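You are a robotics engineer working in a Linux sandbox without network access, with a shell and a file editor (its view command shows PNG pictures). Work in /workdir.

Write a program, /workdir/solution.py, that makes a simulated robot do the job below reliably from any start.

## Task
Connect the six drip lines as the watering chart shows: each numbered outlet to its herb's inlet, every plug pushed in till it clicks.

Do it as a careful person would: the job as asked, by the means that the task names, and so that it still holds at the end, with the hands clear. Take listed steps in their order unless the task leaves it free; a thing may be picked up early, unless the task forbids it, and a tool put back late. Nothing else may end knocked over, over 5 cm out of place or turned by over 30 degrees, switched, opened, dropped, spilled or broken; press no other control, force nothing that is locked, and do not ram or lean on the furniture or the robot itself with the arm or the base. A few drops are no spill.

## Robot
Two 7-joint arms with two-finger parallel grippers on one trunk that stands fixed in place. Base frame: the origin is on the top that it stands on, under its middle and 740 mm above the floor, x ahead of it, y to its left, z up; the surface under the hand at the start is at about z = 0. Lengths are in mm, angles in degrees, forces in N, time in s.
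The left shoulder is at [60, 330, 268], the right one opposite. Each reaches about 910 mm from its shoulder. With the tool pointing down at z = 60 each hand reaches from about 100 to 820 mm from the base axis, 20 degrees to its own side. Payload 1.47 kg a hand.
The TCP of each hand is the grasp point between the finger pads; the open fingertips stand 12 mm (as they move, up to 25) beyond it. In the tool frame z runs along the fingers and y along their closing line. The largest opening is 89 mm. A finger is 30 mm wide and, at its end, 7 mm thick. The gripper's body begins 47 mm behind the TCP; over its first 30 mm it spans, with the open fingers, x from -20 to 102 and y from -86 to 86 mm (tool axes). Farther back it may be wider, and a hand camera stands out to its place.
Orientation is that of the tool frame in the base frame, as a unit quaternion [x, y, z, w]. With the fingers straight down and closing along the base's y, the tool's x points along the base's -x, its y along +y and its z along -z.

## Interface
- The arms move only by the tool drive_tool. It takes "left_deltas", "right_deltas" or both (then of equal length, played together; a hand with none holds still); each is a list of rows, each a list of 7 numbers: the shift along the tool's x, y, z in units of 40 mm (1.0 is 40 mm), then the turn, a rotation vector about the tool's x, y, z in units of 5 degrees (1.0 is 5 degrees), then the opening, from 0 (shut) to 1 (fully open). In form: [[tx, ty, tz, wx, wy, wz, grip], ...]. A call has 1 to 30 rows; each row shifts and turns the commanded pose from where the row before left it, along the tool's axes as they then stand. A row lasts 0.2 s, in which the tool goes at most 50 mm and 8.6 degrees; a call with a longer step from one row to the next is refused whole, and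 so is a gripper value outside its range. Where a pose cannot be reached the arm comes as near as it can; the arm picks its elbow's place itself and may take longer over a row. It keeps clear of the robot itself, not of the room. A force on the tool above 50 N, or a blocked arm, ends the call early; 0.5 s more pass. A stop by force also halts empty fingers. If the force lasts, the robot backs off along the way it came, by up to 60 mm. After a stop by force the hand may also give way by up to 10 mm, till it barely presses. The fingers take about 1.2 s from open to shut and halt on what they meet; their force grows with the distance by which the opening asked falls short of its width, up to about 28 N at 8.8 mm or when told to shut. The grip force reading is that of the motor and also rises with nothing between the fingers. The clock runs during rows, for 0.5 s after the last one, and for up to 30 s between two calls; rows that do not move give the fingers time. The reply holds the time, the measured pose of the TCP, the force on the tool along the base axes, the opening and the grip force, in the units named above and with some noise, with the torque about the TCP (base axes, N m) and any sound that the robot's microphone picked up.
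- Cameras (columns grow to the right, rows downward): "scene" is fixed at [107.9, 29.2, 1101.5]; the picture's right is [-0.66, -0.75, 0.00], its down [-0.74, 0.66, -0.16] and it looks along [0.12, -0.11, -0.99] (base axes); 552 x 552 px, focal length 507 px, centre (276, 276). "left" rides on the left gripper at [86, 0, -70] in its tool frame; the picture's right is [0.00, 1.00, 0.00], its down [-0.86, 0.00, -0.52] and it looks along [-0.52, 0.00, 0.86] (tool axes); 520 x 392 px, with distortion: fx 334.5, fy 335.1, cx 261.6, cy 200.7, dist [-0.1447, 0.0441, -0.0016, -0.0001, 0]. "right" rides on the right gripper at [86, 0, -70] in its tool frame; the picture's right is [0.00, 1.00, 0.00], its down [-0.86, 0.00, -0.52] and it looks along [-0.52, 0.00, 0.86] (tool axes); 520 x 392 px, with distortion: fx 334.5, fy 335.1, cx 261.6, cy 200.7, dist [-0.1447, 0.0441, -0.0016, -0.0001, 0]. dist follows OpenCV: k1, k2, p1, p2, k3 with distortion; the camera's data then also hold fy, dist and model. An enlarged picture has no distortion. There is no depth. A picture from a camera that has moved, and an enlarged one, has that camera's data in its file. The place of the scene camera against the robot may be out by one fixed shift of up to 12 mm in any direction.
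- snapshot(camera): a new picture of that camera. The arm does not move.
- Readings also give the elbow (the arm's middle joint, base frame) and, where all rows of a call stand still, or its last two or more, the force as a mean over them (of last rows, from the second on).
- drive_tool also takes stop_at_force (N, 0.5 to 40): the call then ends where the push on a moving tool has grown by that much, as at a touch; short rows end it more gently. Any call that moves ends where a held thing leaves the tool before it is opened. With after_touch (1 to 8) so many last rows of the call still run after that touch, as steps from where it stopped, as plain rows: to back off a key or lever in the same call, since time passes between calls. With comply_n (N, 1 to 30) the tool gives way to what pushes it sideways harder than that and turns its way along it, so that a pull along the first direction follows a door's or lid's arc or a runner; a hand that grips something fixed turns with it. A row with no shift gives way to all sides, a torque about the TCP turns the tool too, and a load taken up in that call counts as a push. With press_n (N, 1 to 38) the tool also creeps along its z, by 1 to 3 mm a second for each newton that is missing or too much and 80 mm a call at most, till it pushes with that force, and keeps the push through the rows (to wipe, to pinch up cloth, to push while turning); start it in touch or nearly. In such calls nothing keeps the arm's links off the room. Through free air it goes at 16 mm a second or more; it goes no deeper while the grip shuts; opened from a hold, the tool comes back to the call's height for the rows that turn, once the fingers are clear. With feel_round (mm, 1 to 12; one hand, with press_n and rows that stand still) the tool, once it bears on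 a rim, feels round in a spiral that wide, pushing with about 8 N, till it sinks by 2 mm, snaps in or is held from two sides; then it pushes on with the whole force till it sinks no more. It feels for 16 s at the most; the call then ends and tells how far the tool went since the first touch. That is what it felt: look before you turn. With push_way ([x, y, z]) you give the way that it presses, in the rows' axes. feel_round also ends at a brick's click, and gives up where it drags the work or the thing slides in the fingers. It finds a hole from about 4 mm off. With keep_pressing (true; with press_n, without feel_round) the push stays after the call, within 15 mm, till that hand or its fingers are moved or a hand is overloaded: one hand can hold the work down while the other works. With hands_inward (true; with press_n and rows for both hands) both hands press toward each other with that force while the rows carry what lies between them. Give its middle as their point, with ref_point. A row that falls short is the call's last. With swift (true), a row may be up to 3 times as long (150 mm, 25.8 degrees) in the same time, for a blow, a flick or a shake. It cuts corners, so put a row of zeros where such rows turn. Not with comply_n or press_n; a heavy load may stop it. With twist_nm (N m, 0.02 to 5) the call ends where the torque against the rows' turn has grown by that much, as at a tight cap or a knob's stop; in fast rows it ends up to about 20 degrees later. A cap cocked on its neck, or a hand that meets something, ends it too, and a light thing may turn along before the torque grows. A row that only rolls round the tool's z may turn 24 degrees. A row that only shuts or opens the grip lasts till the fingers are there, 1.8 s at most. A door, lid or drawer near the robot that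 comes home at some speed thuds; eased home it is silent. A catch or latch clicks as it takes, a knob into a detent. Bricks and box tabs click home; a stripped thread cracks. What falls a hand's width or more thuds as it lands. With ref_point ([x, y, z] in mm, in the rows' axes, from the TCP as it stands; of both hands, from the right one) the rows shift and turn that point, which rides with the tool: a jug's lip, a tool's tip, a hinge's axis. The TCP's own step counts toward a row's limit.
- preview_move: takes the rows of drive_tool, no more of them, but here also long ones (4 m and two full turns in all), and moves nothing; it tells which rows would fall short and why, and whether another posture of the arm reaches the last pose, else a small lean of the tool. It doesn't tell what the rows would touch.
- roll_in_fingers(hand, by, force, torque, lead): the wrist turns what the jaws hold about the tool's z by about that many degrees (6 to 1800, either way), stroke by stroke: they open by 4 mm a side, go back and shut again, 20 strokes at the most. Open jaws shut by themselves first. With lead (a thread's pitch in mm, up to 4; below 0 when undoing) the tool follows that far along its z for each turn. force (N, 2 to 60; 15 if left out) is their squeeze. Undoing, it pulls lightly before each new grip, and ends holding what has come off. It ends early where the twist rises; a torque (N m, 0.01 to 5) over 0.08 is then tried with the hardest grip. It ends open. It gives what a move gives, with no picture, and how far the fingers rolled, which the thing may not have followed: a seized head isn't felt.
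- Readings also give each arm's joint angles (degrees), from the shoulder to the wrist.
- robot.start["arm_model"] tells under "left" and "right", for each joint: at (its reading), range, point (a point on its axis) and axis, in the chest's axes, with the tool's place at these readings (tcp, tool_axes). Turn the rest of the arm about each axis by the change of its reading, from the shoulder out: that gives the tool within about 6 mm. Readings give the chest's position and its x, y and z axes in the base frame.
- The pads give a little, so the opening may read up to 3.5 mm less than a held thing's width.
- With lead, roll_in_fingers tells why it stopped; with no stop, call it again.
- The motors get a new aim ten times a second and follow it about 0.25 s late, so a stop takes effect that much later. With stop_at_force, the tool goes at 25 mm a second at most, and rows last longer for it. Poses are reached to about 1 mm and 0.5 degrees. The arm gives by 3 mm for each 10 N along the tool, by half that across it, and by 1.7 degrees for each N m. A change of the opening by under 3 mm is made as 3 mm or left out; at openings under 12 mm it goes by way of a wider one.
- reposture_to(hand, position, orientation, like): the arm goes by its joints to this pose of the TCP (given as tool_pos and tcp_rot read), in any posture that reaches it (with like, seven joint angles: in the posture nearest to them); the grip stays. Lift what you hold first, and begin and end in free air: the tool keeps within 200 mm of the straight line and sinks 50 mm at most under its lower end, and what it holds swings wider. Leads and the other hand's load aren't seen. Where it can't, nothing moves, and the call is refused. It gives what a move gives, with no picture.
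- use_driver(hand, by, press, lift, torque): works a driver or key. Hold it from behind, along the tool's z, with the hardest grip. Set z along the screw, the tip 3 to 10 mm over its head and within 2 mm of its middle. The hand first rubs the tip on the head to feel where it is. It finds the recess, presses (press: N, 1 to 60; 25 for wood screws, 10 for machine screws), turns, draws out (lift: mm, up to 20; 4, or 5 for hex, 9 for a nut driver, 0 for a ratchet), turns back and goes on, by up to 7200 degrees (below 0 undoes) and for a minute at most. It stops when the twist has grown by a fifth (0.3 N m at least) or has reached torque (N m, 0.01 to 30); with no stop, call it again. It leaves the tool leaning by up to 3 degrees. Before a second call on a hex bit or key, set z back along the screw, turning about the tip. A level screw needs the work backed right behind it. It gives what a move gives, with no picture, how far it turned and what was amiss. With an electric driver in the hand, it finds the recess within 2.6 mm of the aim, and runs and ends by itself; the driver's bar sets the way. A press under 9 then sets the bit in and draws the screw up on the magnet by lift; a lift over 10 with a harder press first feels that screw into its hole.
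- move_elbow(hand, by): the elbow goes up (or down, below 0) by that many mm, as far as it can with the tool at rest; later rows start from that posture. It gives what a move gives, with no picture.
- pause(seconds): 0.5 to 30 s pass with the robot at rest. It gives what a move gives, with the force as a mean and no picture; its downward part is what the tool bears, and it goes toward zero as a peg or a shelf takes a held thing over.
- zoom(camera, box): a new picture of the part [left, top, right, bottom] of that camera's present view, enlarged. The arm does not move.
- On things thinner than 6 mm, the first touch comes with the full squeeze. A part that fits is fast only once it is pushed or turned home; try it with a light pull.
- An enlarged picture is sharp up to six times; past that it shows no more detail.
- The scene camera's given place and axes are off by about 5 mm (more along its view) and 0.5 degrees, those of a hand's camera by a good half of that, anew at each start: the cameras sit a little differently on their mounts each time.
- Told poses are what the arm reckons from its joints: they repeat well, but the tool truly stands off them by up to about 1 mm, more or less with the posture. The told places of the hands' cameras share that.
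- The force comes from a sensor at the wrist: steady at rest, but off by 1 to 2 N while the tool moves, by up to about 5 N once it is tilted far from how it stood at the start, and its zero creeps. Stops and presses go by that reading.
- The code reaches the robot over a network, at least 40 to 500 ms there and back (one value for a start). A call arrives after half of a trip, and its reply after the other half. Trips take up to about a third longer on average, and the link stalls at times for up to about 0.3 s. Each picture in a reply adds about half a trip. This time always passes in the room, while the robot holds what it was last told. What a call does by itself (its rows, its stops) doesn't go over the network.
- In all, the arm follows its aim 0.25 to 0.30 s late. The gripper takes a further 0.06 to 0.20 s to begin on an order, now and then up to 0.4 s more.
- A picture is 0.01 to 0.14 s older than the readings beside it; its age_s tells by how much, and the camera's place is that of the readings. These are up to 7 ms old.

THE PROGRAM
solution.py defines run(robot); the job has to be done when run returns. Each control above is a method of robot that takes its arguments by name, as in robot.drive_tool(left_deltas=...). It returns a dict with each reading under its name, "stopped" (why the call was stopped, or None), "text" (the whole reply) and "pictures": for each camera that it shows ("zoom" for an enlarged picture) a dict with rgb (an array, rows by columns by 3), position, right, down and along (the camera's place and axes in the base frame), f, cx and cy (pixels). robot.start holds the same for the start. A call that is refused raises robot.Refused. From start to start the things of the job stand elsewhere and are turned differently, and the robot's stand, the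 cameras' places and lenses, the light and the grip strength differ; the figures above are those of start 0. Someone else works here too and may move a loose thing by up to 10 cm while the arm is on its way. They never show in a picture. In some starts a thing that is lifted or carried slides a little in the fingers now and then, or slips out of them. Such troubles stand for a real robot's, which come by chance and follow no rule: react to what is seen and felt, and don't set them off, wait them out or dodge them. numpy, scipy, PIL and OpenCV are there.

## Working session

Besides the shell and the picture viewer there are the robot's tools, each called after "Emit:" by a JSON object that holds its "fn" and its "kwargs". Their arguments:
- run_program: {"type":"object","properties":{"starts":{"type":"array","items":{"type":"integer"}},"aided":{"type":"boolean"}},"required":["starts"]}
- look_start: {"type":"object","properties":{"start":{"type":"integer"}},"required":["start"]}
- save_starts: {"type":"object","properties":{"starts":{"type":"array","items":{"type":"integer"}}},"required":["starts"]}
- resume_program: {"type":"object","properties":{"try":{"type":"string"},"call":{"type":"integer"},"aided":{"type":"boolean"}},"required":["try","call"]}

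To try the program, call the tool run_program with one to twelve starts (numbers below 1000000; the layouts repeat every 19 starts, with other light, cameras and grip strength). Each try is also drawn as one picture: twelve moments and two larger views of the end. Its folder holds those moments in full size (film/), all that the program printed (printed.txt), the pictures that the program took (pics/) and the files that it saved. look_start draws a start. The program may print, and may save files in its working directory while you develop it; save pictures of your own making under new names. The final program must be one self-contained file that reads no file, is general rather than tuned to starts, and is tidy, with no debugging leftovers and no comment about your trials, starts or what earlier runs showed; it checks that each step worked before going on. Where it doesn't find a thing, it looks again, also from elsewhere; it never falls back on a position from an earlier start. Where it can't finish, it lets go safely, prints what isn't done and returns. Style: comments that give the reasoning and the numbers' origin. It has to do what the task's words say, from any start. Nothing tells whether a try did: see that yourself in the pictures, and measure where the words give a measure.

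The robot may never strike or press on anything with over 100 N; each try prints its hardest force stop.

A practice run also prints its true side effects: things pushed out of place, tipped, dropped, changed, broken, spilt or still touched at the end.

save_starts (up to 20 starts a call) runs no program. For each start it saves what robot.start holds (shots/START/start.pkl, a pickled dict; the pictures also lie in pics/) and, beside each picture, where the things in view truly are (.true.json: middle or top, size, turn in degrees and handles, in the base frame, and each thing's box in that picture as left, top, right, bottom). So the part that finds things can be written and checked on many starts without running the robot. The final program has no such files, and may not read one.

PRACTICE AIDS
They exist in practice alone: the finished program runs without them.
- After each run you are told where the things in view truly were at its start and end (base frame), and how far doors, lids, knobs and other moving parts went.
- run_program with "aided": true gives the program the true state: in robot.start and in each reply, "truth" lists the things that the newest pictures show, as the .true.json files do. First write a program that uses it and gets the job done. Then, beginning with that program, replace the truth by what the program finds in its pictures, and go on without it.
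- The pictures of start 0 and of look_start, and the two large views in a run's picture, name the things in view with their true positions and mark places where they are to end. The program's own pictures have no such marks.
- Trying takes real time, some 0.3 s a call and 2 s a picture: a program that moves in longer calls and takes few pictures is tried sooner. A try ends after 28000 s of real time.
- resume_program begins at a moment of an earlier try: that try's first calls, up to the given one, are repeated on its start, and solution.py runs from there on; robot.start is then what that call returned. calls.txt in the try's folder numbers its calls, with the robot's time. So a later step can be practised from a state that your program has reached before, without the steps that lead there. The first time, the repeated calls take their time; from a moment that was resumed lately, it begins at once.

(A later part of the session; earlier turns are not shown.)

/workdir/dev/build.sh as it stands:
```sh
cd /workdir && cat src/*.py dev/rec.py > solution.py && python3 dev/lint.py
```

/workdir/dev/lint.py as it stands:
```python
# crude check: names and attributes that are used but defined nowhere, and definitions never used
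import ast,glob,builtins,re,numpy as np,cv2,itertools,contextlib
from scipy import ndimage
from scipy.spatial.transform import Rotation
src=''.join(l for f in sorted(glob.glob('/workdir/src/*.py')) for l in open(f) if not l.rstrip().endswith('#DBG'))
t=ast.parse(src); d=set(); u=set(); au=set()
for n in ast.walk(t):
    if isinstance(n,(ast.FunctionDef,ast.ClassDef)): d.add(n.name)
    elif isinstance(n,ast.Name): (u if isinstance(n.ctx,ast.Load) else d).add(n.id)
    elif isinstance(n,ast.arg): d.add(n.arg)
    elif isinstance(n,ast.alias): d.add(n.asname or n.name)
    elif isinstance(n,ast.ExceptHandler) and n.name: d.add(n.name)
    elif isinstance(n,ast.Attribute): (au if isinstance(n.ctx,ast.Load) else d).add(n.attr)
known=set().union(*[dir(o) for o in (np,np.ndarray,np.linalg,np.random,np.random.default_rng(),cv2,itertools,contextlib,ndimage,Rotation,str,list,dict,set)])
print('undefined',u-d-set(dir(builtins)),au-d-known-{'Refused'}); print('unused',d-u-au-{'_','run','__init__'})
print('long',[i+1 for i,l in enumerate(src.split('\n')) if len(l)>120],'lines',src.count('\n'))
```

```bash
cd /workdir && cat src/a_head.py src/h_job.py
```

```text
"""Connect six drip lines, each from a numbered outlet to the inlet that the watering chart names.

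1. Survey. The hand cameras find the twelve brass sockets. The chart's digits and
   words are matched with the labels above the sockets, which pairs them.
2. Choose. Before each step the mat is looked over anew, since the lines drag each
   other about and someone may have moved one. The two plugs of a line are told by
   their colour; any line may serve any pair. A plug that the fingers cannot get at,
   or that is in the way, is first shifted or pulled to a free place.
3. Connect. A plug is taken by its body and held before its socket, where one picture
   shows both. It is pushed in till it clicks, let go, and seen to sit flush.
4. Check. All plugs are looked at again at the end, and whenever one is heard to pop out.

Lengths are in mm, angles in degrees and forces in N, in the base frame unless said otherwise.
"""
import contextlib
import itertools
from dataclasses import dataclass, replace

import cv2
import numpy as np
from scipy import ndimage
from scipy.optimize import linear_sum_assignment
from scipy.spatial.transform import Rotation

UP = np.array([0.0, 0.0, 1.0])

# The gripper (data sheet, and its outline as the hand camera sees it; tool axes).
FULL_OPENING = 88.8
FINGER_REACH = 25.0        # from the TCP to the tips when nearly shut
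HEEL = np.array([14.4, 0.0, FINGER_REACH])         # the tips' corner on the camera's side
HAND_CORNERS = np.array([  # what stands out when nearly shut: tips, knuckles, camera, a box in front
    [x, y * side, z] for side in (1, -1) for x, y, z in
    ((-15, 17, 25), (15, 17, 25), (-20, 62, -50), (20, 62, -50), (110, 25, -60), (-55, 15, -77))])
FINGER_EDGES = np.array([  # of one open finger: pad's far side, pad's end, tip, back
    [[-14.4, 44.4, 7.0], [-14.4, 44.4, -16.0]],
    [[-10.0, 44.4, 10.7], [11.0, 44.4, 10.7]],
    [[13.2, 47.5, 12.6], [13.2, 51.5, 12.6]],
    [[13.2, 53.4, 9.0], [13.2, 53.4, -2.0]]])

# The arms (from their joint model). The keys tell whether the wrist is folded under.
WRIST = 247.0              # from the TCP back to the wrist
REACH = {False: (208, 715), True: (120, 555)}      # of the wrist from the arm's foot, hand low
# The middle of the last joint's working range. The outer inlets need it past its stop at -175
# degrees; within 400 mm of its foot the arm makes up for that by swinging its elbow.
MID_TWIST = {False: -48, True: 0}
PARKED = {False: np.array([17, -54, -20, 138, -16, 94, -86]), True: np.array([46, -30, -40, 120, 161, -83, 102])}
HALF_FOLDED = np.array([25, -50, -25, 135, 75, 0, 0])      # wrist straight, hand about level
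LANE, LANE_HEIGHT = 240.0, 200.0                   # hands travel so far before the feet and so high

# A plug, measured in close pictures: a hexagonal body, a nose before it, a boot behind.
BODY_HALF = 13.0
BODY_RADIUS = 8.08         # to a corner; 14 mm across the flats
NOSE = 12.0
BOOT, BOOT_RADIUS = 10.0, 4.5
LINE_RADIUS = 3.0
HUES = {"red": 357, "orange": 18, "yellow": 49, "green": 132, "blue": 222}
COLOURS = (*HUES, "white")

# A socket: a dark hole with a thin white rim, inside a brass ring (radii).
RIM, RING_INNER, RING_OUTER = 3.6, 5.7, 8.2

# How a plug is held. The hand leans back, or the box on its front would meet the plants before
# the plug is home. It leans no more than that, since the fingers' heels stand on the mat and
# their pads must still reach below the body's widest edge. The body stands 8 mm proud of them.
TILT = 7.0
PLAY = 4.8                                         # by so much the fingers open wider than the body
MAT = 2.0                                          # the mat's thickness
LYING = MAT + 7.0                                  # height of a lying plug's axis
CARRY = 62.0                                       # and of a carried one: above the seated plugs
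LINE_OPENING = 13.0
TANGLE = 180.0             # up to so far to each side of the outlets, the lines that are plugged in lie in loops

# Plugging in.
STAGING = 70.0             # so far short of its seat a held plug can be turned freely
STAND_OFF = 14.0           # from here the camera sees the whole ring above the nose
CATCH = 8.7                # how deep the nose is when it bears on the catch with 10 N
CLICKED, FLUSH = 4.5, 2.0  # the widest gap between body and face of a plug past the catch, and of one that is home
FIRM_PUSH = 18.0           # N; about what the catch takes, and less than makes a plug slide in the fingers
HARDEST_PUSH = 40.0        # N; plugs take up to about 35, and the arm stops at 50
GIVE = np.array([0.5, 0.2, 0.2])                   # mm per N that the arm yields, along the base's axes


class Setback(Exception):
    """A step did not work. The job looks again and tries another way."""


# --------------------------------------------------------------- the whole job

@dataclass
class Step:
    plug: Plug
    socket: Socket
    action: str                    # "connect"; or first "shift" the plug or "pull" its line to a better place
    grip: Grip = PLAIN
    hand: Hand = None
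    folded: bool = False


class Job:
    def __init__(self, robot):
        self.link = Link(robot)
        self.hands = {1: Hand(self.link, "left"), -1: Hand(self.link, "right")}
        self.sockets = []
        self.middle = np.zeros(3)  # of the outlets
        self.plans = {}            # the newest plan of each side
        self.loose = {1: [], -1: []}
        self.tried = []            # all steps so far

    def park(self, hand):
        """Have a hand wait off to its side, and farther out if the rig stands toward that side."""
        position, axes = hand.parking
        hand.travel((position + max(hand.side * self.middle[1], 0) * heading(90 * hand.side), axes))

    def use(self, side, opening=FULL_OPENING, folded=False):
        """A hand that is ready to work. One arm works at a time."""
        self.park(self.hands[-side])
        hand = self.hands[side]
        hand.asked = opening
        hand.settle(folded)
        return hand

    def side_of(self, point):
        return 1 if point[1] > self.middle[1] else -1

    def off_middle(self, point):
        return abs(point[1] - self.middle[1])

    # ---- looking

    def survey(self, stagger):
        """Find the sockets along the whole front, and read from the chart which belong together."""
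        views = []
        for side in (-1, 1):
            hand = self.use(side)
            hand.mount_error = np.zeros(3)
            own = []
            # The views aim beyond the mat, 155 mm apart, so that each socket is in two pictures
            # at least. The outer ones turn outward with the arm, which spares the last joint.
            for y in (535, 380, 225, 70):
                aim = np.array([440 + stagger, side * (y - stagger), 230])
                yaw = side * max(side * yaw_of(aim - hand.foot) + 5, 0)
                hand.travel(hand.pose_for_eye(aim - 200 * heading(yaw), attitude(yaw, 22)))
                own.append((hand.snapshot(), hand.axes))
            hand.mount_error = mount_error(hand.camera, [view for view, _ in own])
            print('mount', hand.mount_error)  #DBG
            for view, axes in own:
                view.eye += axes @ hand.mount_error
                views.append(view)
        sockets = make_sockets(find_rings(views), views)
        self.middle = np.mean([socket.centre for socket in sockets if socket.is_outlet], 0)
        # The chart stands on the back of the outlets' box.
        hand.travel(hand.pose_for_eye(self.middle + [-250, stagger, 330], attitude(0, 40)))
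        pair_sockets(sockets, read_chart(hand.snapshot(), self.middle + [95, 0, 55]), views)
        self.sockets = sockets
        for s in sockets: print(s.name, s.centre, '%.1f' % yaw_of(s.axis), s.partner.name)  #DBG

    def look_over(self, side, again=False):
        """Find the loose plugs on one side of the outlets. Looking again, from elsewhere, adds to them."""
        hand = self.use(side)
        # The camera looks straight down between the open fingers, and is clear of its own arm.
        centre = at_height(self.middle + [-160, side * 280, 0], LYING)
        eye = centre + ([-50, -side * 90, 440] if again else [10, 0, 480])
        hand.travel(hand.pose_for_eye(eye, attitude(90 * side, -22 if again else -31, -7 * side * again)))
        corners = np.array([[i, j, 0] for i in (160, -160) for j in (150, -150)])
        views = [hand.zoom(centre + [0, y, 0] + corners) for y in (-145, 145)]
        plan = self.plans[side] = Plan(views, centre - [190, 310, 0], centre + [190, 310, 0], LYING, self.middle[0])
        found = [plug for colour in COLOURS for plug in plan.plugs(colour) if self.is_loose(plug, plan)]
        if again:
            found += [old for old in self.loose[side] if not any(old.is_near(plug, 15) for plug in found)]
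        self.loose[side] = found
        print('loose', side, ' '.join('%s(%d,%d|%d %.2f %d)' % (p.colour[0], p.centre[0], p.centre[1], p.yaw, p.clarity, plan.obstacle(PLAIN.soles(p), p, found)) for p in self.loose[side]))  #DBG
        PLANS.append((len(self.link.robot.log) - 1, side, plan.corner, cv2.imencode('.jpg', np.uint8(np.clip(plan.rgb * plan.seen[..., None], 0, 255)))[1]))  #DBG

    def is_loose(self, plug, plan):
        """Not a plug that sits in its socket, nor a part of the robot's white feet."""
        return (not any(s.colour == plug.colour and np.linalg.norm(plan.view.onto(s.seat, plan.z) - plug.centre) < 22
                        for s in self.sockets)
                and all(np.linalg.norm(plug.centre - hand.foot) > 75 for hand in self.hands.values())
                and plug.centre[0] < self.middle[0] - 3)

    def inspect(self):
        """Look at every plug that was put in. One that is not home any more is pressed again, or struck off."""
        for i in range(0, len(self.sockets), 3):
            group = [socket for socket in self.sockets[i:i + 3] if socket.colour]
            if group:
                seats = np.array([socket.seat for socket in group])
                hand = self.use(self.side_of(seats[0]))
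                hand.travel(hand.pose_for_eye(seats.mean(0) + [-140, 0, 175], attitude(0, TILT)))
                view = hand.zoom(seats, 35)
                for socket in group:
                    if gap_at(socket, view) > FLUSH:
                        hand.asked = 2 * BODY_RADIUS + PLAY
                        hand.travel(raised(PLAIN.pose(socket.seat - 6 * socket.axis, socket.yaw), 50))
                        if not secure(hand, socket):
                            socket.colour = None

    # ---- choosing

    def namesakes(self, plug):
        return [other for other in self.loose[1] + self.loose[-1]
                if other.colour == plug.colour and not other.is_near(plug, 30)]

    def sockets_for(self, plug):
        """The sockets that this plug may go to, each with a cost that sets the order of the work.

        A line that is carried back over one that lies on it hooks round it and
        may not reach. So all first ends go to outlets, beginning with the line
        next to the rig, and then the second ends to inlets, from the middle out.
        The lines lie staggered: the ends that stick out go first, which bares
        the others. A left end takes the left socket of its pair, so that no
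        line has to be turned round.
        """
        used = [socket for socket in self.sockets if socket.colour == plug.colour]
        if used:
            return [(180 + self.off_middle(s.partner.centre) / 2, s.partner) for s in used if not s.partner.colour]
        side, outer = self.side_of(plug.centre), True
        other = max(self.namesakes(plug), key=lambda p: p.clarity, default=None)
        if other:
            side = np.sign(plug.centre[1] - other.centre[1])
            outer = side == self.side_of((plug.centre + other.centre) / 2)
        order = (self.middle[0] - plug.centre[0]) / 1.5 + 50 * (not outer)
        return [(order + 90 * (not s.is_outlet) - side * (s.centre[1] - self.middle[1]) / 50, s)
                for s in self.sockets
                if not s.colour and not s.partner.colour and side * (s.centre[1] - s.partner.centre[1]) > 0]

    def arms_for(self, start, goal, margin=4):
        """The ways to carry something from one tool pose to another, as (effort, hand, folded), easiest first."""
        if not is_clear(start, self.middle - margin * heading(0)):
            return []
        ways = []
        for hand, folded in itertools.product(self.hands.values(), (False, True)):
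            # A wrist is folded only near its foot. It then stands 130 mm out beyond
            # the hand, where the tallest plant must not be.
            if folded and (np.linalg.norm(hand.arm_line(start)) > 330 or start[0][0] > self.middle[0] - 130):
                continue
            effort = hand.effort(start, goal, folded)
            if effort < np.inf:
                ways.append((effort, hand, folded))
        return sorted(ways, key=lambda way: way[0])

    def tried_on(self, plug):
        """The steps that were of no use, since this plug still lies where it lay."""
        return [step for step in self.tried if step.plug.is_near(plug, 12)]

    def steps_for(self, plug, socket, side):
        """What could be done with a plug, as (cost, step). What has been of no use costs more each time."""
        plan, tried = self.plans[side], self.tried_on(plug)
        covered = plan.cover(plug, NOSE + 2 * BODY_HALF + BOOT) > NOSE + 3
        options = [(22, Step(plug, socket, "pull"))]
        for action, grip in [("connect", PLAIN), *(("shift", grip) for grip in GRIPS)]:
            start, goal = grip.pose(plug.centre, plug.yaw), PLAIN.pose(socket.seat, socket.yaw)
            # A line under a finger can be rolled away, a plug cannot.
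            obstacle = plan.obstacle(grip.soles(plug), plug, self.loose[side])
            cost = 25 * covered + np.interp(obstacle, [0, 2 * LINE_RADIUS, 14], [0, 5, 35])
            if action == "shift":
                goal, cost = start, cost + 12 + grip.tilt / 9 + 2 * (grip.turn % 90 != 0)
            options += [(cost + effort / 10, Step(plug, socket, action, grip, hand, folded))
                        for effort, hand, folded in self.arms_for(start, goal, -2 if grip.by_ends else 4)]
        # A line has two plugs: one that is less clear than two others is hardly real.
        clearer = (sum(other.clarity > plug.clarity for other in self.namesakes(plug))
                   + sum(s.colour == plug.colour for s in self.sockets))
        doubt = 300 * max(0.7 - plug.clarity, 0) + 400 * (clearer >= 2) + 3 * len(tried) ** 2
        for cost, step in options:
            alike = [old for old in tried if (old.action, old.grip.by_ends) == (step.action, step.grip.by_ends)]
            same = [old for old in alike if old.grip.turn == step.grip.turn]
            same += [old for old in same if (old.grip, old.hand, old.folded) == (step.grip, step.hand, step.folded)]
            yield cost + doubt + 10 * len(alike) + 3 * len(same), step

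    def steps_to_clear(self, plug, side):
        """What could be done ahead of its turn with a plug that is in the way, as (cost, step)."""
        moved = sum(step.plug.colour == plug.colour and step.action != "connect" for step in self.tried)
        for _, socket in sorted(self.sockets_for(plug), key=lambda option: option[0])[:1]:
            for cost, step in self.steps_for(plug, socket, side):
                # A line to an outer inlet would lie across the ends that have yet to be carried inward.
                if step.action != "connect" or self.off_middle(socket.centre) < TANGLE + 40:
                    yield cost + 5 * moved ** 2, step

    def best_step(self):
        options = []
        for side, plugs in self.loose.items():
            for plug in plugs:
                burden = self.plans[side].burden(plug, plugs)
                if burden: print('   burden', burden.colour, 'on', plug.colour, side)  #DBG
                for order, socket in self.sockets_for(plug):
                    options += [(order + 45 * bool(burden) + cost, step)
                                for cost, step in self.steps_for(plug, socket, side)]
                    if burden:
                        options += [(order + cost, step) for cost, step in self.steps_to_clear(burden, side)]
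                # A plug that has got among the loops is fetched out before more lines bury it.
                if self.off_middle(plug.centre) < TANGLE:
                    options += self.steps_to_clear(plug, side)
        return min(options, key=lambda option: option[0])[1] if options else None

    def choose(self):
        """The best next step, by a fresh look at both sides, and by a second one while a plug is missing."""
        first = self.side_of(self.tried[-1].plug.centre) if self.tried else 1
        for again in (False, True):
            for side in (-first, first) if again else (first, -first):
                self.look_over(side, again)
            known = [socket.colour for socket in self.sockets]
            known += [plug.colour for plug in self.loose[1] + self.loose[-1] if plug.clarity > 0.65]
            if all(known.count(colour) >= 2 for colour in COLOURS):
                break
        return self.best_step()

    def free_spot(self, step, pulled=None):
        """A near place where the plug would lie with room round it, and from where an arm can plug it in."""
        plug = step.plug
        side = self.side_of(plug.centre if step.socket.is_outlet else step.socket.centre)
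        plan, own_plan = self.plans[side], self.plan_of(plug)
        spots = plan.points[::6, ::6][plan.seen[::6, ::6]]
        x, y, _ = (spots - self.middle).T
        spots = spots[(x > -235) & (x < -80) & (np.abs(y) > TANGLE + 40) & (np.abs(y) < 480)]
        shifts = (spots - plug.centre) * [1, 1, 0]
        lengths = np.linalg.norm(shifts, axis=1)
        cost = (lengths / 100) ** 2 + (lengths < 35) + np.linalg.norm(spots - step.socket.centre, axis=1) / 300
        cost += 30 * plan.share(plan.others(plug.colour), spots, plug.axis, range(-44, 33, 4), range(-28, 29, 4))
        # The line will run about straight from a point well behind the plug. It should neither
        # cross the other loose ends nor be bowed, since then it springs back.
        root = own_plan.end_of(own_plan.follow(plug.colour, plug.centre, 240))
        line = root + (spots - root)[:, None] * np.linspace(0.15, 1, 80)[:, None]
        for colour in {other.colour for other in self.loose[side]} - {plug.colour}:
            cost += 2.5 * plan.at(plan.masks[colour].round(), line).max(1)
        cost += np.maximum(np.linalg.norm(plug.centre - root) - np.linalg.norm(spots - root, axis=1), 0) / 50
        # Toward the mat's middle line, since the plug springs part of the way back.
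        cost += ((spots[:, 0] - self.middle[0] + 155) / 65) ** 2
        if pulled is not None:
            cost += 2 * np.maximum(0.7 - unit(shifts) @ pulled, 0)
        goal = PLAIN.pose(step.socket.seat, step.socket.yaw)
        for spot in spots[np.argsort(cost)]:
            there = step.grip.pose(spot, plug.yaw)
            if step.hand and not (is_clear(there, self.middle - 10 * heading(0))
                                  and step.hand.effort(there, there, step.folded) < np.inf):
                continue
            # Let go, the plug swings as its line wills.
            if all(self.arms_for(PLAIN.pose(spot, plug.yaw + swing), goal) for swing in (0, 15, -15)):
                return spot
        raise Setback("there is no free place on the mat")

    def plan_of(self, plug):
        return self.plans[1 if plug in self.loose[1] else -1]

    # ---- doing

    def pull(self, step):
        """Take the line as near to its plug as the fingers fit, and bring the plug to a free place."""
        plug, plan = step.plug, self.plan_of(step.plug)

        def pinch(place, way):
            return at_height(place, MAT + FINGER_REACH), attitude(yaw_of(way))

        # Where pulling was of no use, a place farther along is taken.
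        least = 60 * sum(old.action == "pull" for old in self.tried_on(plug)[:-1])
        holds = [hold for hold in plan.holds_on_line(plug, plug.centre, 300)
                 if np.linalg.norm(hold[0] - plug.centre) > least % 240]
        for (place, way), facing in itertools.product(holds, (1, -1)):
            arms = self.arms_for(pinch(place, facing * way), pinch(place, facing * way))
            if arms:
                break
        else:
            raise Setback(f"the fingers fit nowhere round the {plug.colour} line")
        _, hand, folded = arms[0]
        self.use(hand.side, LINE_OPENING, folded).travel(look_pose(hand, place, yaw_of(facing * way)))
        close = Plan([hand.zoom(place, 55)], place - 60, place + 60, MAT + LINE_RADIUS, self.middle[0])
        holds = [(spot, along * np.sign(along @ way)) for spot, along in close.holds_on_line(plug, place, 30)]
        holds = [(spot, along) for spot, along in holds if is_clear(pinch(spot, facing * along), self.middle)]
        if not holds:
            raise Setback(f"the fingers do not fit round the {plug.colour} line")
        place, way = holds[0]
        if not any(reach_down(hand, pinch(place, facing * way)) for _ in range(2)):
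            raise Setback(f"the fingers find no room at the {plug.colour} line")
        hand.set_opening(LINE_RADIUS)
        print('pinched', place, hand.position, hand.opening)  #DBG
        if not LINE_RADIUS < hand.opening < 3.2 * LINE_RADIUS:
            raise Setback(f"the {plug.colour} line is not in the fingers")
        # A short end is stiff and goes where the hand goes; a long one can only be pulled.
        length = np.linalg.norm(place - plug.centre)
        shift = at_height(self.free_spot(step, -way if length > 65 else None) - plug.centre, 0)
        # The plug is first drawn out backward from under whatever lies across it.
        cover = plan.cover(plug, min(length, 65) + BODY_HALF + NOSE)
        start = hand.position
        drawn, goal = (start - way * (cover + 12 * (cover > 0)), hand.axes), (start + shift, hand.axes)
        print('shift', shift, 'length %.0f' % length, 'drawn', drawn[0] - hand.position)  #DBG
        if not hand.drive(raised(hand.pose, 8), raised(drawn, 8), raised(drawn, 35), raised(goal, 35),
                          raised(goal, 4), step=10, stop_at_force=5):
            # A taut line would stay caught on the fingers.
            hand.shift(20 * unit(start - hand.position), step=5, stop_at_force=10)
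        let_go(hand)

    def approach(self, step):
        """Bring the step's hand over its plug and look at that closely: (plug, view)."""
        plug, grip = step.plug, step.grip
        hand = self.use(step.hand.side, grip.widths[1] + PLAY, step.folded)
        above = look_pose(hand, plug.centre, plug.yaw)
        if step.action == "shift" or not is_clear(above, self.middle):
            above = raised(grip.pose(plug.centre, plug.yaw), 95)
        hand.travel(above)
        plug, view = examine(hand, plug, self.plan_of(plug).view, self.middle[0])
        print('close', plug.centre, 'yaw %.1f pitch %.1f roll %.1f clarity %.2f' % (plug.yaw, plug.pitch, plug.roll, plug.clarity), TRUE(hand, plug))  #DBG
        # At its ends the fingertips stand out less than the plug itself, so there they need no margin.
        if not is_clear(grip.pose(plug.centre, plug.yaw), self.middle + 2 * grip.by_ends * heading(0)):
            raise Setback(f"the {plug.colour} plug lies too close to the boxes")
        return plug, view

    def shift(self, step):
        """Take a plug that cannot be plugged in from where it lies, and lay it in a better place."""
        spot = self.free_spot(step)
        plug, view = self.approach(step)
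        goal = step.grip.pose(spot, plug.yaw)
        pick(step.hand, step.grip, plug, [view], [goal])
        lay_down(step.hand, goal, 25)

    def connect(self, step):
        hand, socket = step.hand, step.socket
        plug, view = self.approach(step)
        onward = [PLAIN.pose(at_height(socket.seat - STAGING * socket.axis, CARRY), socket.yaw),
                  PLAIN.pose(socket.centre, socket.yaw)]
        hold = Hold(hand, pick(hand, PLAIN, plug, [view], onward))
        origin = hand.pose
        # A line that is plugged in at its other end is not tugged: 5 N may pull a plug out. But where
        # it drags through other lines, each new try may pull a little harder.
        tries = sum(old.action == "connect" and old.socket is socket for old in self.tried)
        pull = (2 if socket.partner.colour else 5) + min(2 * tries, 10)
        try:
            # Backward first, or the nose may lift a line that hangs before it.
            hold.carry(raised(origin, 3), (origin[0] - 15 * heading(plug.yaw) + 8 * UP, origin[1]),
                       raised(origin, CARRY - hold.plug.centre[2]))
            hold.carry(*hand.sweep(hand.pose, hold.before(socket)), stop_at_force=pull)
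            if not any(hold.insert(socket, by_feel) for by_feel in (False, False, True)):
                raise Setback(f"the {plug.colour} plug did not click into {socket.name}")
        except Setback:
            # Back the way it came, which leaves the lines in their order; but not up onto another line.
            hold.check()
            if hold.depth(socket) > -40:
                hold.carry(hold.before(socket))
            lay_down(hand, origin if plug.centre[2] < LYING + 4 else PLAIN.pose(self.free_spot(step), plug.yaw), 50)
            raise
        socket.colour = plug.colour
        let_go(hand)
        if not secure(hand, socket):
            socket.colour = None
            raise Setback(f"the {plug.colour} plug did not stay in {socket.name}")

    def recover(self):
        """After a setback: hands open and up, whatever they were doing."""
        for hand in self.hands.values():
            if hand.position[2] < 70 or hand.asked < 10:
                let_go(hand)

    def work(self):
        for hand in self.hands.values():
            # The hands may start above the plants: up first, then back.
            x, y, z = hand.position
            hand.move((np.array([x, y, max(z, 300)]), hand.axes),
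                      (np.array([min(x, hand.foot[0] + LANE + 40), y, 320]), hand.axes))
        for stagger in (0, 25, -25):
            try:
                self.survey(stagger)
                break
            except Setback as setback:
                print(f"Looking again: {setback}.")
        for _ in range(6 * len(self.sockets)):
            try:
                if all(socket.colour for socket in self.sockets) or "pop" in self.link.sounds:
                    self.link.sounds = ""
                    self.inspect()
                    if all(socket.colour for socket in self.sockets):
                        return
                step = self.choose()
                if not step:
                    return
                print('STEP t=%.0f' % self.link.state['time'], step.action, step.plug.colour, step.plug.centre, (step.socket.name, step.hand and step.hand.name, step.folded), step.grip.turn, step.grip.tilt)  #DBG
                self.tried.append(step)
                {"connect": self.connect, "shift": self.shift, "pull": self.pull}[step.action](step)
            except Setback as setback:
                print(f"Trying again: {setback}.")
                self.recover()
                self.n = getattr(self, 'n', 0) + 1  #DBG
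                if self.n > MAXFAIL: return  #DBG


def run(robot):
    job = Job(robot)
    try:
        job.work()
    except Setback as setback:
        print(f"Stopped: {setback}.")
    with contextlib.suppress(Setback):
        job.recover()
        for hand in job.hands.values():
            job.park(hand)
    empty = [socket.name for socket in job.sockets if not socket.colour]
    if not job.sockets:
        print("Not done: the sockets or the chart could not be made out, so no line is connected.")
    elif empty:
        print(f"Not done: no plug is in {', '.join(empty)}.")
    else:
        print("All six lines are connected as the chart shows.")
```

```bash
cd /workdir && cat src/c_motion.py; cat dev/rec.py
```

```text
# ------------------------------------------------------------------ motion

class Link:
    """The robot, its newest readings and what it has heard, shared by both hands."""

    def __init__(self, robot):
        self.robot = robot
        self.state = dict(robot.start)
        self.sounds = ""

    def call(self, control, **arguments):
        try:
            reply = getattr(self.robot, control)(**arguments)
        except self.robot.Refused as refusal:
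            raise Setback(f"{control} was refused: {refusal}") from None
        if "left_tool_pos" in reply:
            self.state = reply
        self.sounds += str(reply.get("heard") or "")
        if reply.get('heard'): print('heard', reply['heard'])  #DBG
        return reply


class Hand:
    """One arm with its gripper and camera, driven in base coordinates.

    With the wrist in its usual posture the elbow cannot bend enough for plugs
    near the arm's foot. With the wrist folded under it can, but the reach is
    shorter. So the posture is chosen anew for each plug.
    """

    def __init__(self, link, name):
        self.link, self.name = link, name
        self.side = 1 if name == "left" else -1
        start = link.robot.start
        self.model = start["arm_model"][name]
        self.chest = np.array(start["chest position"]), np.array(start["chest axes"]).T
        self.foot = at_height(self.chest[0] + self.chest[1] @ self.model["point"][0], 0)
        self.parking = self.pose_at(PARKED[False])
        self.asked = self.opening
        self.mount_error = np.zeros(3)
        # The camera's model in the tool's frame, to aim pictures before they are taken.
        self.camera = self.snapshot()
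        position, axes = self.pose
        self.camera.eye = (self.camera.eye - position) @ axes
        self.camera.axes = axes.T @ self.camera.axes

    def reading(self, name):
        return np.array(self.link.state[f"{self.name}_{name}"], float)

    @property
    def position(self):
        return self.reading("tool_pos")

    @property
    def axes(self):
        return Rotation.from_quat(self.reading("tcp_rot")).as_matrix()

    @property
    def pose(self):
        return self.position, self.axes

    @property
    def joints(self):
        return self.reading("joint angles")

    @property
    def opening(self):
        return float(self.reading("opening"))

    @property
    def force(self):
        return self.reading("ft_force")

    @property
    def folded(self):
        return bool(abs(self.joints[4]) > 90 and self.joints[5] < 0)

    def rows(self, way):
        grip = float(np.clip(self.asked / FULL_OPENING, 0, 1))
        return [np.round([*((q - p) @ a / 40), *(turn_between(a, b) / 5), grip], 6).tolist()
                for (p, a), (q, b) in zip(way, way[1:])]

    def drive(self, *poses, step=35.0, turn=8.0, rest=0, **options):
        """Go straight through poses in rows of at most step and turn. True unless stopped."""
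        way = [self.pose]
        for pose in poses:
            way += between(way[-1], pose, step, turn)
        rows = self.rows(way + way[-1:] * rest)
        for i in range(0, len(rows), 30):
            if self.link.call("drive_tool", **{f"{self.name}_deltas": rows[i:i + 30]}, **options)["stopped"]:
                return False
        return True

    def reaches(self, *poses):
        way = [self.pose]
        for pose in poses:
            way += self.sweep(way[-1], pose)
        reply = self.link.call("preview_move", **{f"{self.name}_deltas": self.rows(way)})
        if "fall short" in reply["text"]: print(reply["text"], self.joints)  #DBG
        return "fall short" not in reply["text"]

    def shift(self, by, **options):
        return self.drive((self.position + by, self.axes), **options)

    def is_at(self, pose, slack=1):
        return (np.linalg.norm(pose[0] - self.position) < 4 * slack
                and np.linalg.norm(turn_between(self.axes, pose[1])) < 2 * slack)

    def move(self, *poses, slack=1, **options):
        """Like drive, but the last pose has to be reached; the arm gets a second go at it."""
        if self.drive(*poses, **options) and not self.is_at(poses[-1]):
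            self.drive(poses[-1], **options)
        if not self.is_at(poses[-1], slack):
            raise Setback(self.link.state["stopped"] or f"the {self.name} arm fell short")

    def set_opening(self, opening):
        self.asked = opening
        return self.drive(rest=1)

    def arm_line(self, pose):
        """From the arm's foot to under its wrist."""
        return at_height(pose[0] - WRIST * pose[1][:, 2] - self.foot, 0)

    def twist(self, pose, folded, near=None):
        """The last joint's angle at a pose with the elbow up, counted within half a turn of near.

        With that joint at 0 the camera looks toward the arm's foot, or about away
        from it if the wrist is folded.
        """
        near = MID_TWIST[folded] if near is None else near
        yaw = yaw_of(pose[1][:, 1]) - 90 - yaw_of(self.arm_line(pose))
        return near + wrap(self.side * yaw + (20 if folded else -180) - near)

    def turning(self, start, goal, folded, twist=None):
        """The change of yaw from start to goal, taken the way round that keeps the last joint off its stop."""
        return (wrap(yaw_of(self.arm_line(goal)) - yaw_of(self.arm_line(start)))
                + self.side * (self.twist(goal, folded) - self.twist(start, folded, twist)))

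    def sweep(self, start, goal, twist=None):
        """Poses that lead from start to goal, less than half a turn apart."""
        angle = self.turning(start, goal, self.folded, twist)
        parts = int(abs(angle) // 150) + 1
        return [(start[0] + (goal[0] - start[0]) * t, about_z(angle * t) @ start[1])
                for t in np.arange(1, parts) / parts] + [goal]

    def effort(self, start, goal, folded):
        """A cost for carrying something from start to goal in one posture; infinite if it is out of reach."""
        spans = [np.linalg.norm(self.arm_line(pose)) for pose in (start, goal)]
        twists = [self.twist(pose, folded) for pose in (start, goal)]
        near, far = REACH[folded]
        if not all(near < span < (far if abs(twist) < 170 else 400) for span, twist in zip(spans, twists)):
            return np.inf
        # The other arm stands in the way from about 200 mm beyond the middle, and round its foot.
        if self.side * start[0][1] < -200 or np.linalg.norm(start[0] - self.foot * [1, -1, 1]) < 220:
            return np.inf
        # Looking at the start takes some more twist, and the hand must keep off the arm's own foot.
        outline = start[0] + HAND_CORNERS @ start[1].T - self.foot
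        if abs(twists[0] - MID_TWIST[folded]) > 162 or np.linalg.norm(outline[:, :2], axis=1).min() < 72:
            return np.inf
        return abs(self.turning(start, goal, folded)) / 90 + spans[0] / 60 + spans[1] / 200 + folded

    def travel(self, goal):
        """Bring the empty hand about to a pose, by way of the free lane between the arms' feet and the rig."""
        if self.is_at(goal):
            return
        here, axes = self.pose
        height = max(LANE_HEIGHT, min(here[2], goal[0][2]))
        enter, leave = (np.array([self.foot[0] + LANE, here[1] + t * (goal[0][1] - here[1]), height])
                        for t in (0.15, 0.85))
        self.move((at_height(here, max(here[2], 100)), axes), (enter, axes),
                  *self.sweep((enter, axes), (leave, goal[1]), self.joints[6]), goal, step=45.0, slack=6)

    def pose_at(self, joints):
        position, axes = np.array(self.model["tcp"]), np.array(self.model["tool_axes"]).T
        for i in reversed(range(7)):
            turn = Rotation.from_rotvec(unit(self.model["axis"][i]) * (joints[i] - self.model["at"][i]), True)
            position = turn.apply(position - self.model["point"][i]) + self.model["point"][i]
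            axes = turn.as_matrix() @ axes
        return self.chest[0] + self.chest[1] @ position, self.chest[1] @ axes

    def hop(self, joints):
        """Go to a posture by joints, in stages so short that the hand cannot stray on its way."""
        stages = int(np.abs(joints - self.joints).max() // 50) + 1
        for stage in np.linspace(self.joints, joints, stages + 1)[1:]:
            position, axes = self.pose_at(stage)
            # The robot's search for a way is a matter of chance, so a refusal is not final.
            for _ in range(5):
                with contextlib.suppress(Setback):
                    self.link.call("reposture_to", hand=self.name, position=position.tolist(), like=stage.tolist(),
                                   orientation=Rotation.from_matrix(axes).as_quat().tolist())
                    break
            print('   hop', self.name, stage.round(), self.joints.round(), self.position.round(), _)  #DBG
            if not self.is_at((position, axes), 2):
                raise Setback(f"the {self.name} arm did not change its posture")

    def settle(self, folded):
        """Take a known posture if the wrist has to be turned over or the elbow has wandered off.

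        This is done high above the mat, where the swinging hand meets nothing.
        """
        if folded == self.folded and abs(self.joints[2]) < 90 and self.reading("elbow")[2] > 420:
            return
        print('settle', self.name, folded, self.joints, self.reading('elbow'))  #DBG
        self.travel(self.parking)
        if abs(self.joints[2]) > 90:
            # The shoulder has turned over. With the upper arm upright its first and third
            # joint are in line, and can be unwound against each other with the hand at rest.
            upright = PARKED[self.folded] * [1, 0, 1, 0, 1, 1, 1] + [0, 0, 0, 85, 0, 0, 0]
            wound = np.array([1, 0, -1, 0, 0, 0, 0])
            self.hop(upright + wound * ((self.joints - upright) @ wound) / 2)
            self.hop(upright)
        self.hop(PARKED[self.folded])
        if folded != self.folded:
            self.hop(HALF_FOLDED)
            self.hop(PARKED[folded])

    def pose_for_eye(self, eye, axes):
        """The tool pose that puts the camera at eye."""
        return np.asarray(eye, float) - axes @ self.camera.eye, axes

    def snapshot(self):
        picture = self.link.call("snapshot", camera=self.name)["pictures"][self.name]
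        return View(picture, self.axes @ self.mount_error)

    def zoom(self, points, around=0.0):
        """An enlarged picture of the points and of so many mm around them."""
        local = (np.reshape(points, (-1, 3)) - self.position) @ self.axes - self.mount_error
        size = self.camera.size
        uv = np.clip(self.camera.project(local), 0, size)
        rim = around * self.camera.focal / np.linalg.norm(local - self.camera.eye, axis=1).min()
        low, high = np.maximum(uv.min(0) - rim, 0), np.minimum(uv.max(0) + rim, size)
        span = size * np.clip(((high - low) / size).max(), 1 / 6, 1)
        corner = np.clip((low + high - span) / 2, 0, size - span)
        box = [int(round(v)) for v in (*corner, *(corner + span))]
        picture = self.link.call("zoom", camera=self.name, box=box)["pictures"]["zoom"]
        return View(picture, self.axes @ self.mount_error)




# ---- development recorder
import pickle as _pk, traceback as _tb
_run = run
class _Rec:
    def __init__(s, r):
        s.r = r; s.start = r.start; s.Refused = r.Refused; s.log = [('start', {}, s._pack(r.start))]
    def _pack(s, rep):
        rep = dict(rep)
        rep['pictures'] = {k: dict(v, rgb=cv2.imencode('.png', np.asarray(v['rgb'], np.uint8))[1]) for k, v in rep.get('pictures', {}).items()}
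        return rep
    def __getattr__(s, name):
        def f(**k):
            try: rep = getattr(s.r, name)(**k)
            except s.r.Refused as e:
                s.log.append((name, k, {'refused': str(e)})); raise
            s.log.append((name, k, s._pack(rep))); s.last = rep
            return rep
        return f
def run(robot):
    r = _Rec(robot)
    import builtins
    globals()['print'] = lambda *a: builtins.print(f'[{len(r.log)-1}]', *a)
    np.set_printoptions(precision=1, suppress=True, linewidth=200)
    try: _run(r)
    except Exception: _tb.print_exc(); print(_tb.format_exc())
    finally:
        _pk.dump(r.log, open('log.pkl', 'wb'))
        _pk.dump(PLANS, open('plans.pkl', 'wb'))
        builtins.print(' ' * 2600)
PLANS = []
MAXFAIL = 16
def TRUE(hand, p):
    t = [t for t in hand.link.robot.last.get('truth', []) if t['name'] == p.colour + ' plug']
    t = min(t, key=lambda t: np.linalg.norm(t['centre'] - p.centre), default=None)
    return 'true %s tilt %s' % (t['centre'] - p.centre - p.axis, t.get('tilt')) if t and np.linalg.norm(t['centre'] - p.centre) < 60 else ''
```

```bash
cd /workdir && sh dev/build.sh; ls runs/027_start107 | head; grep -n -i -E "stop|force" runs/027_start107/calls.txt | grep -v stop_at_force | head -20; cat runs/027_start107/printed.txt
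```

```text
undefined set() set()
unused set()
long [] lines 1630
calls.txt
film
film.png
pics
printed.txt
solution.py
Trying again: there is no free place on the mat.
Trying again: the right arm cannot take the yellow plug where it has to go.
Trying again: the fingers missed the green plug.
Trying again: the green plug does not show clearly.
Trying again: the fingers find no room at the orange plug.
Trying again: stopped in row 3 (right hand): the force on the tool changed by as much as was asked; the commanded pose now lies on the row's line, as far along as the tool got.
Trying again: the green plug does not show clearly.
All six lines are connected as the chart shows.
```

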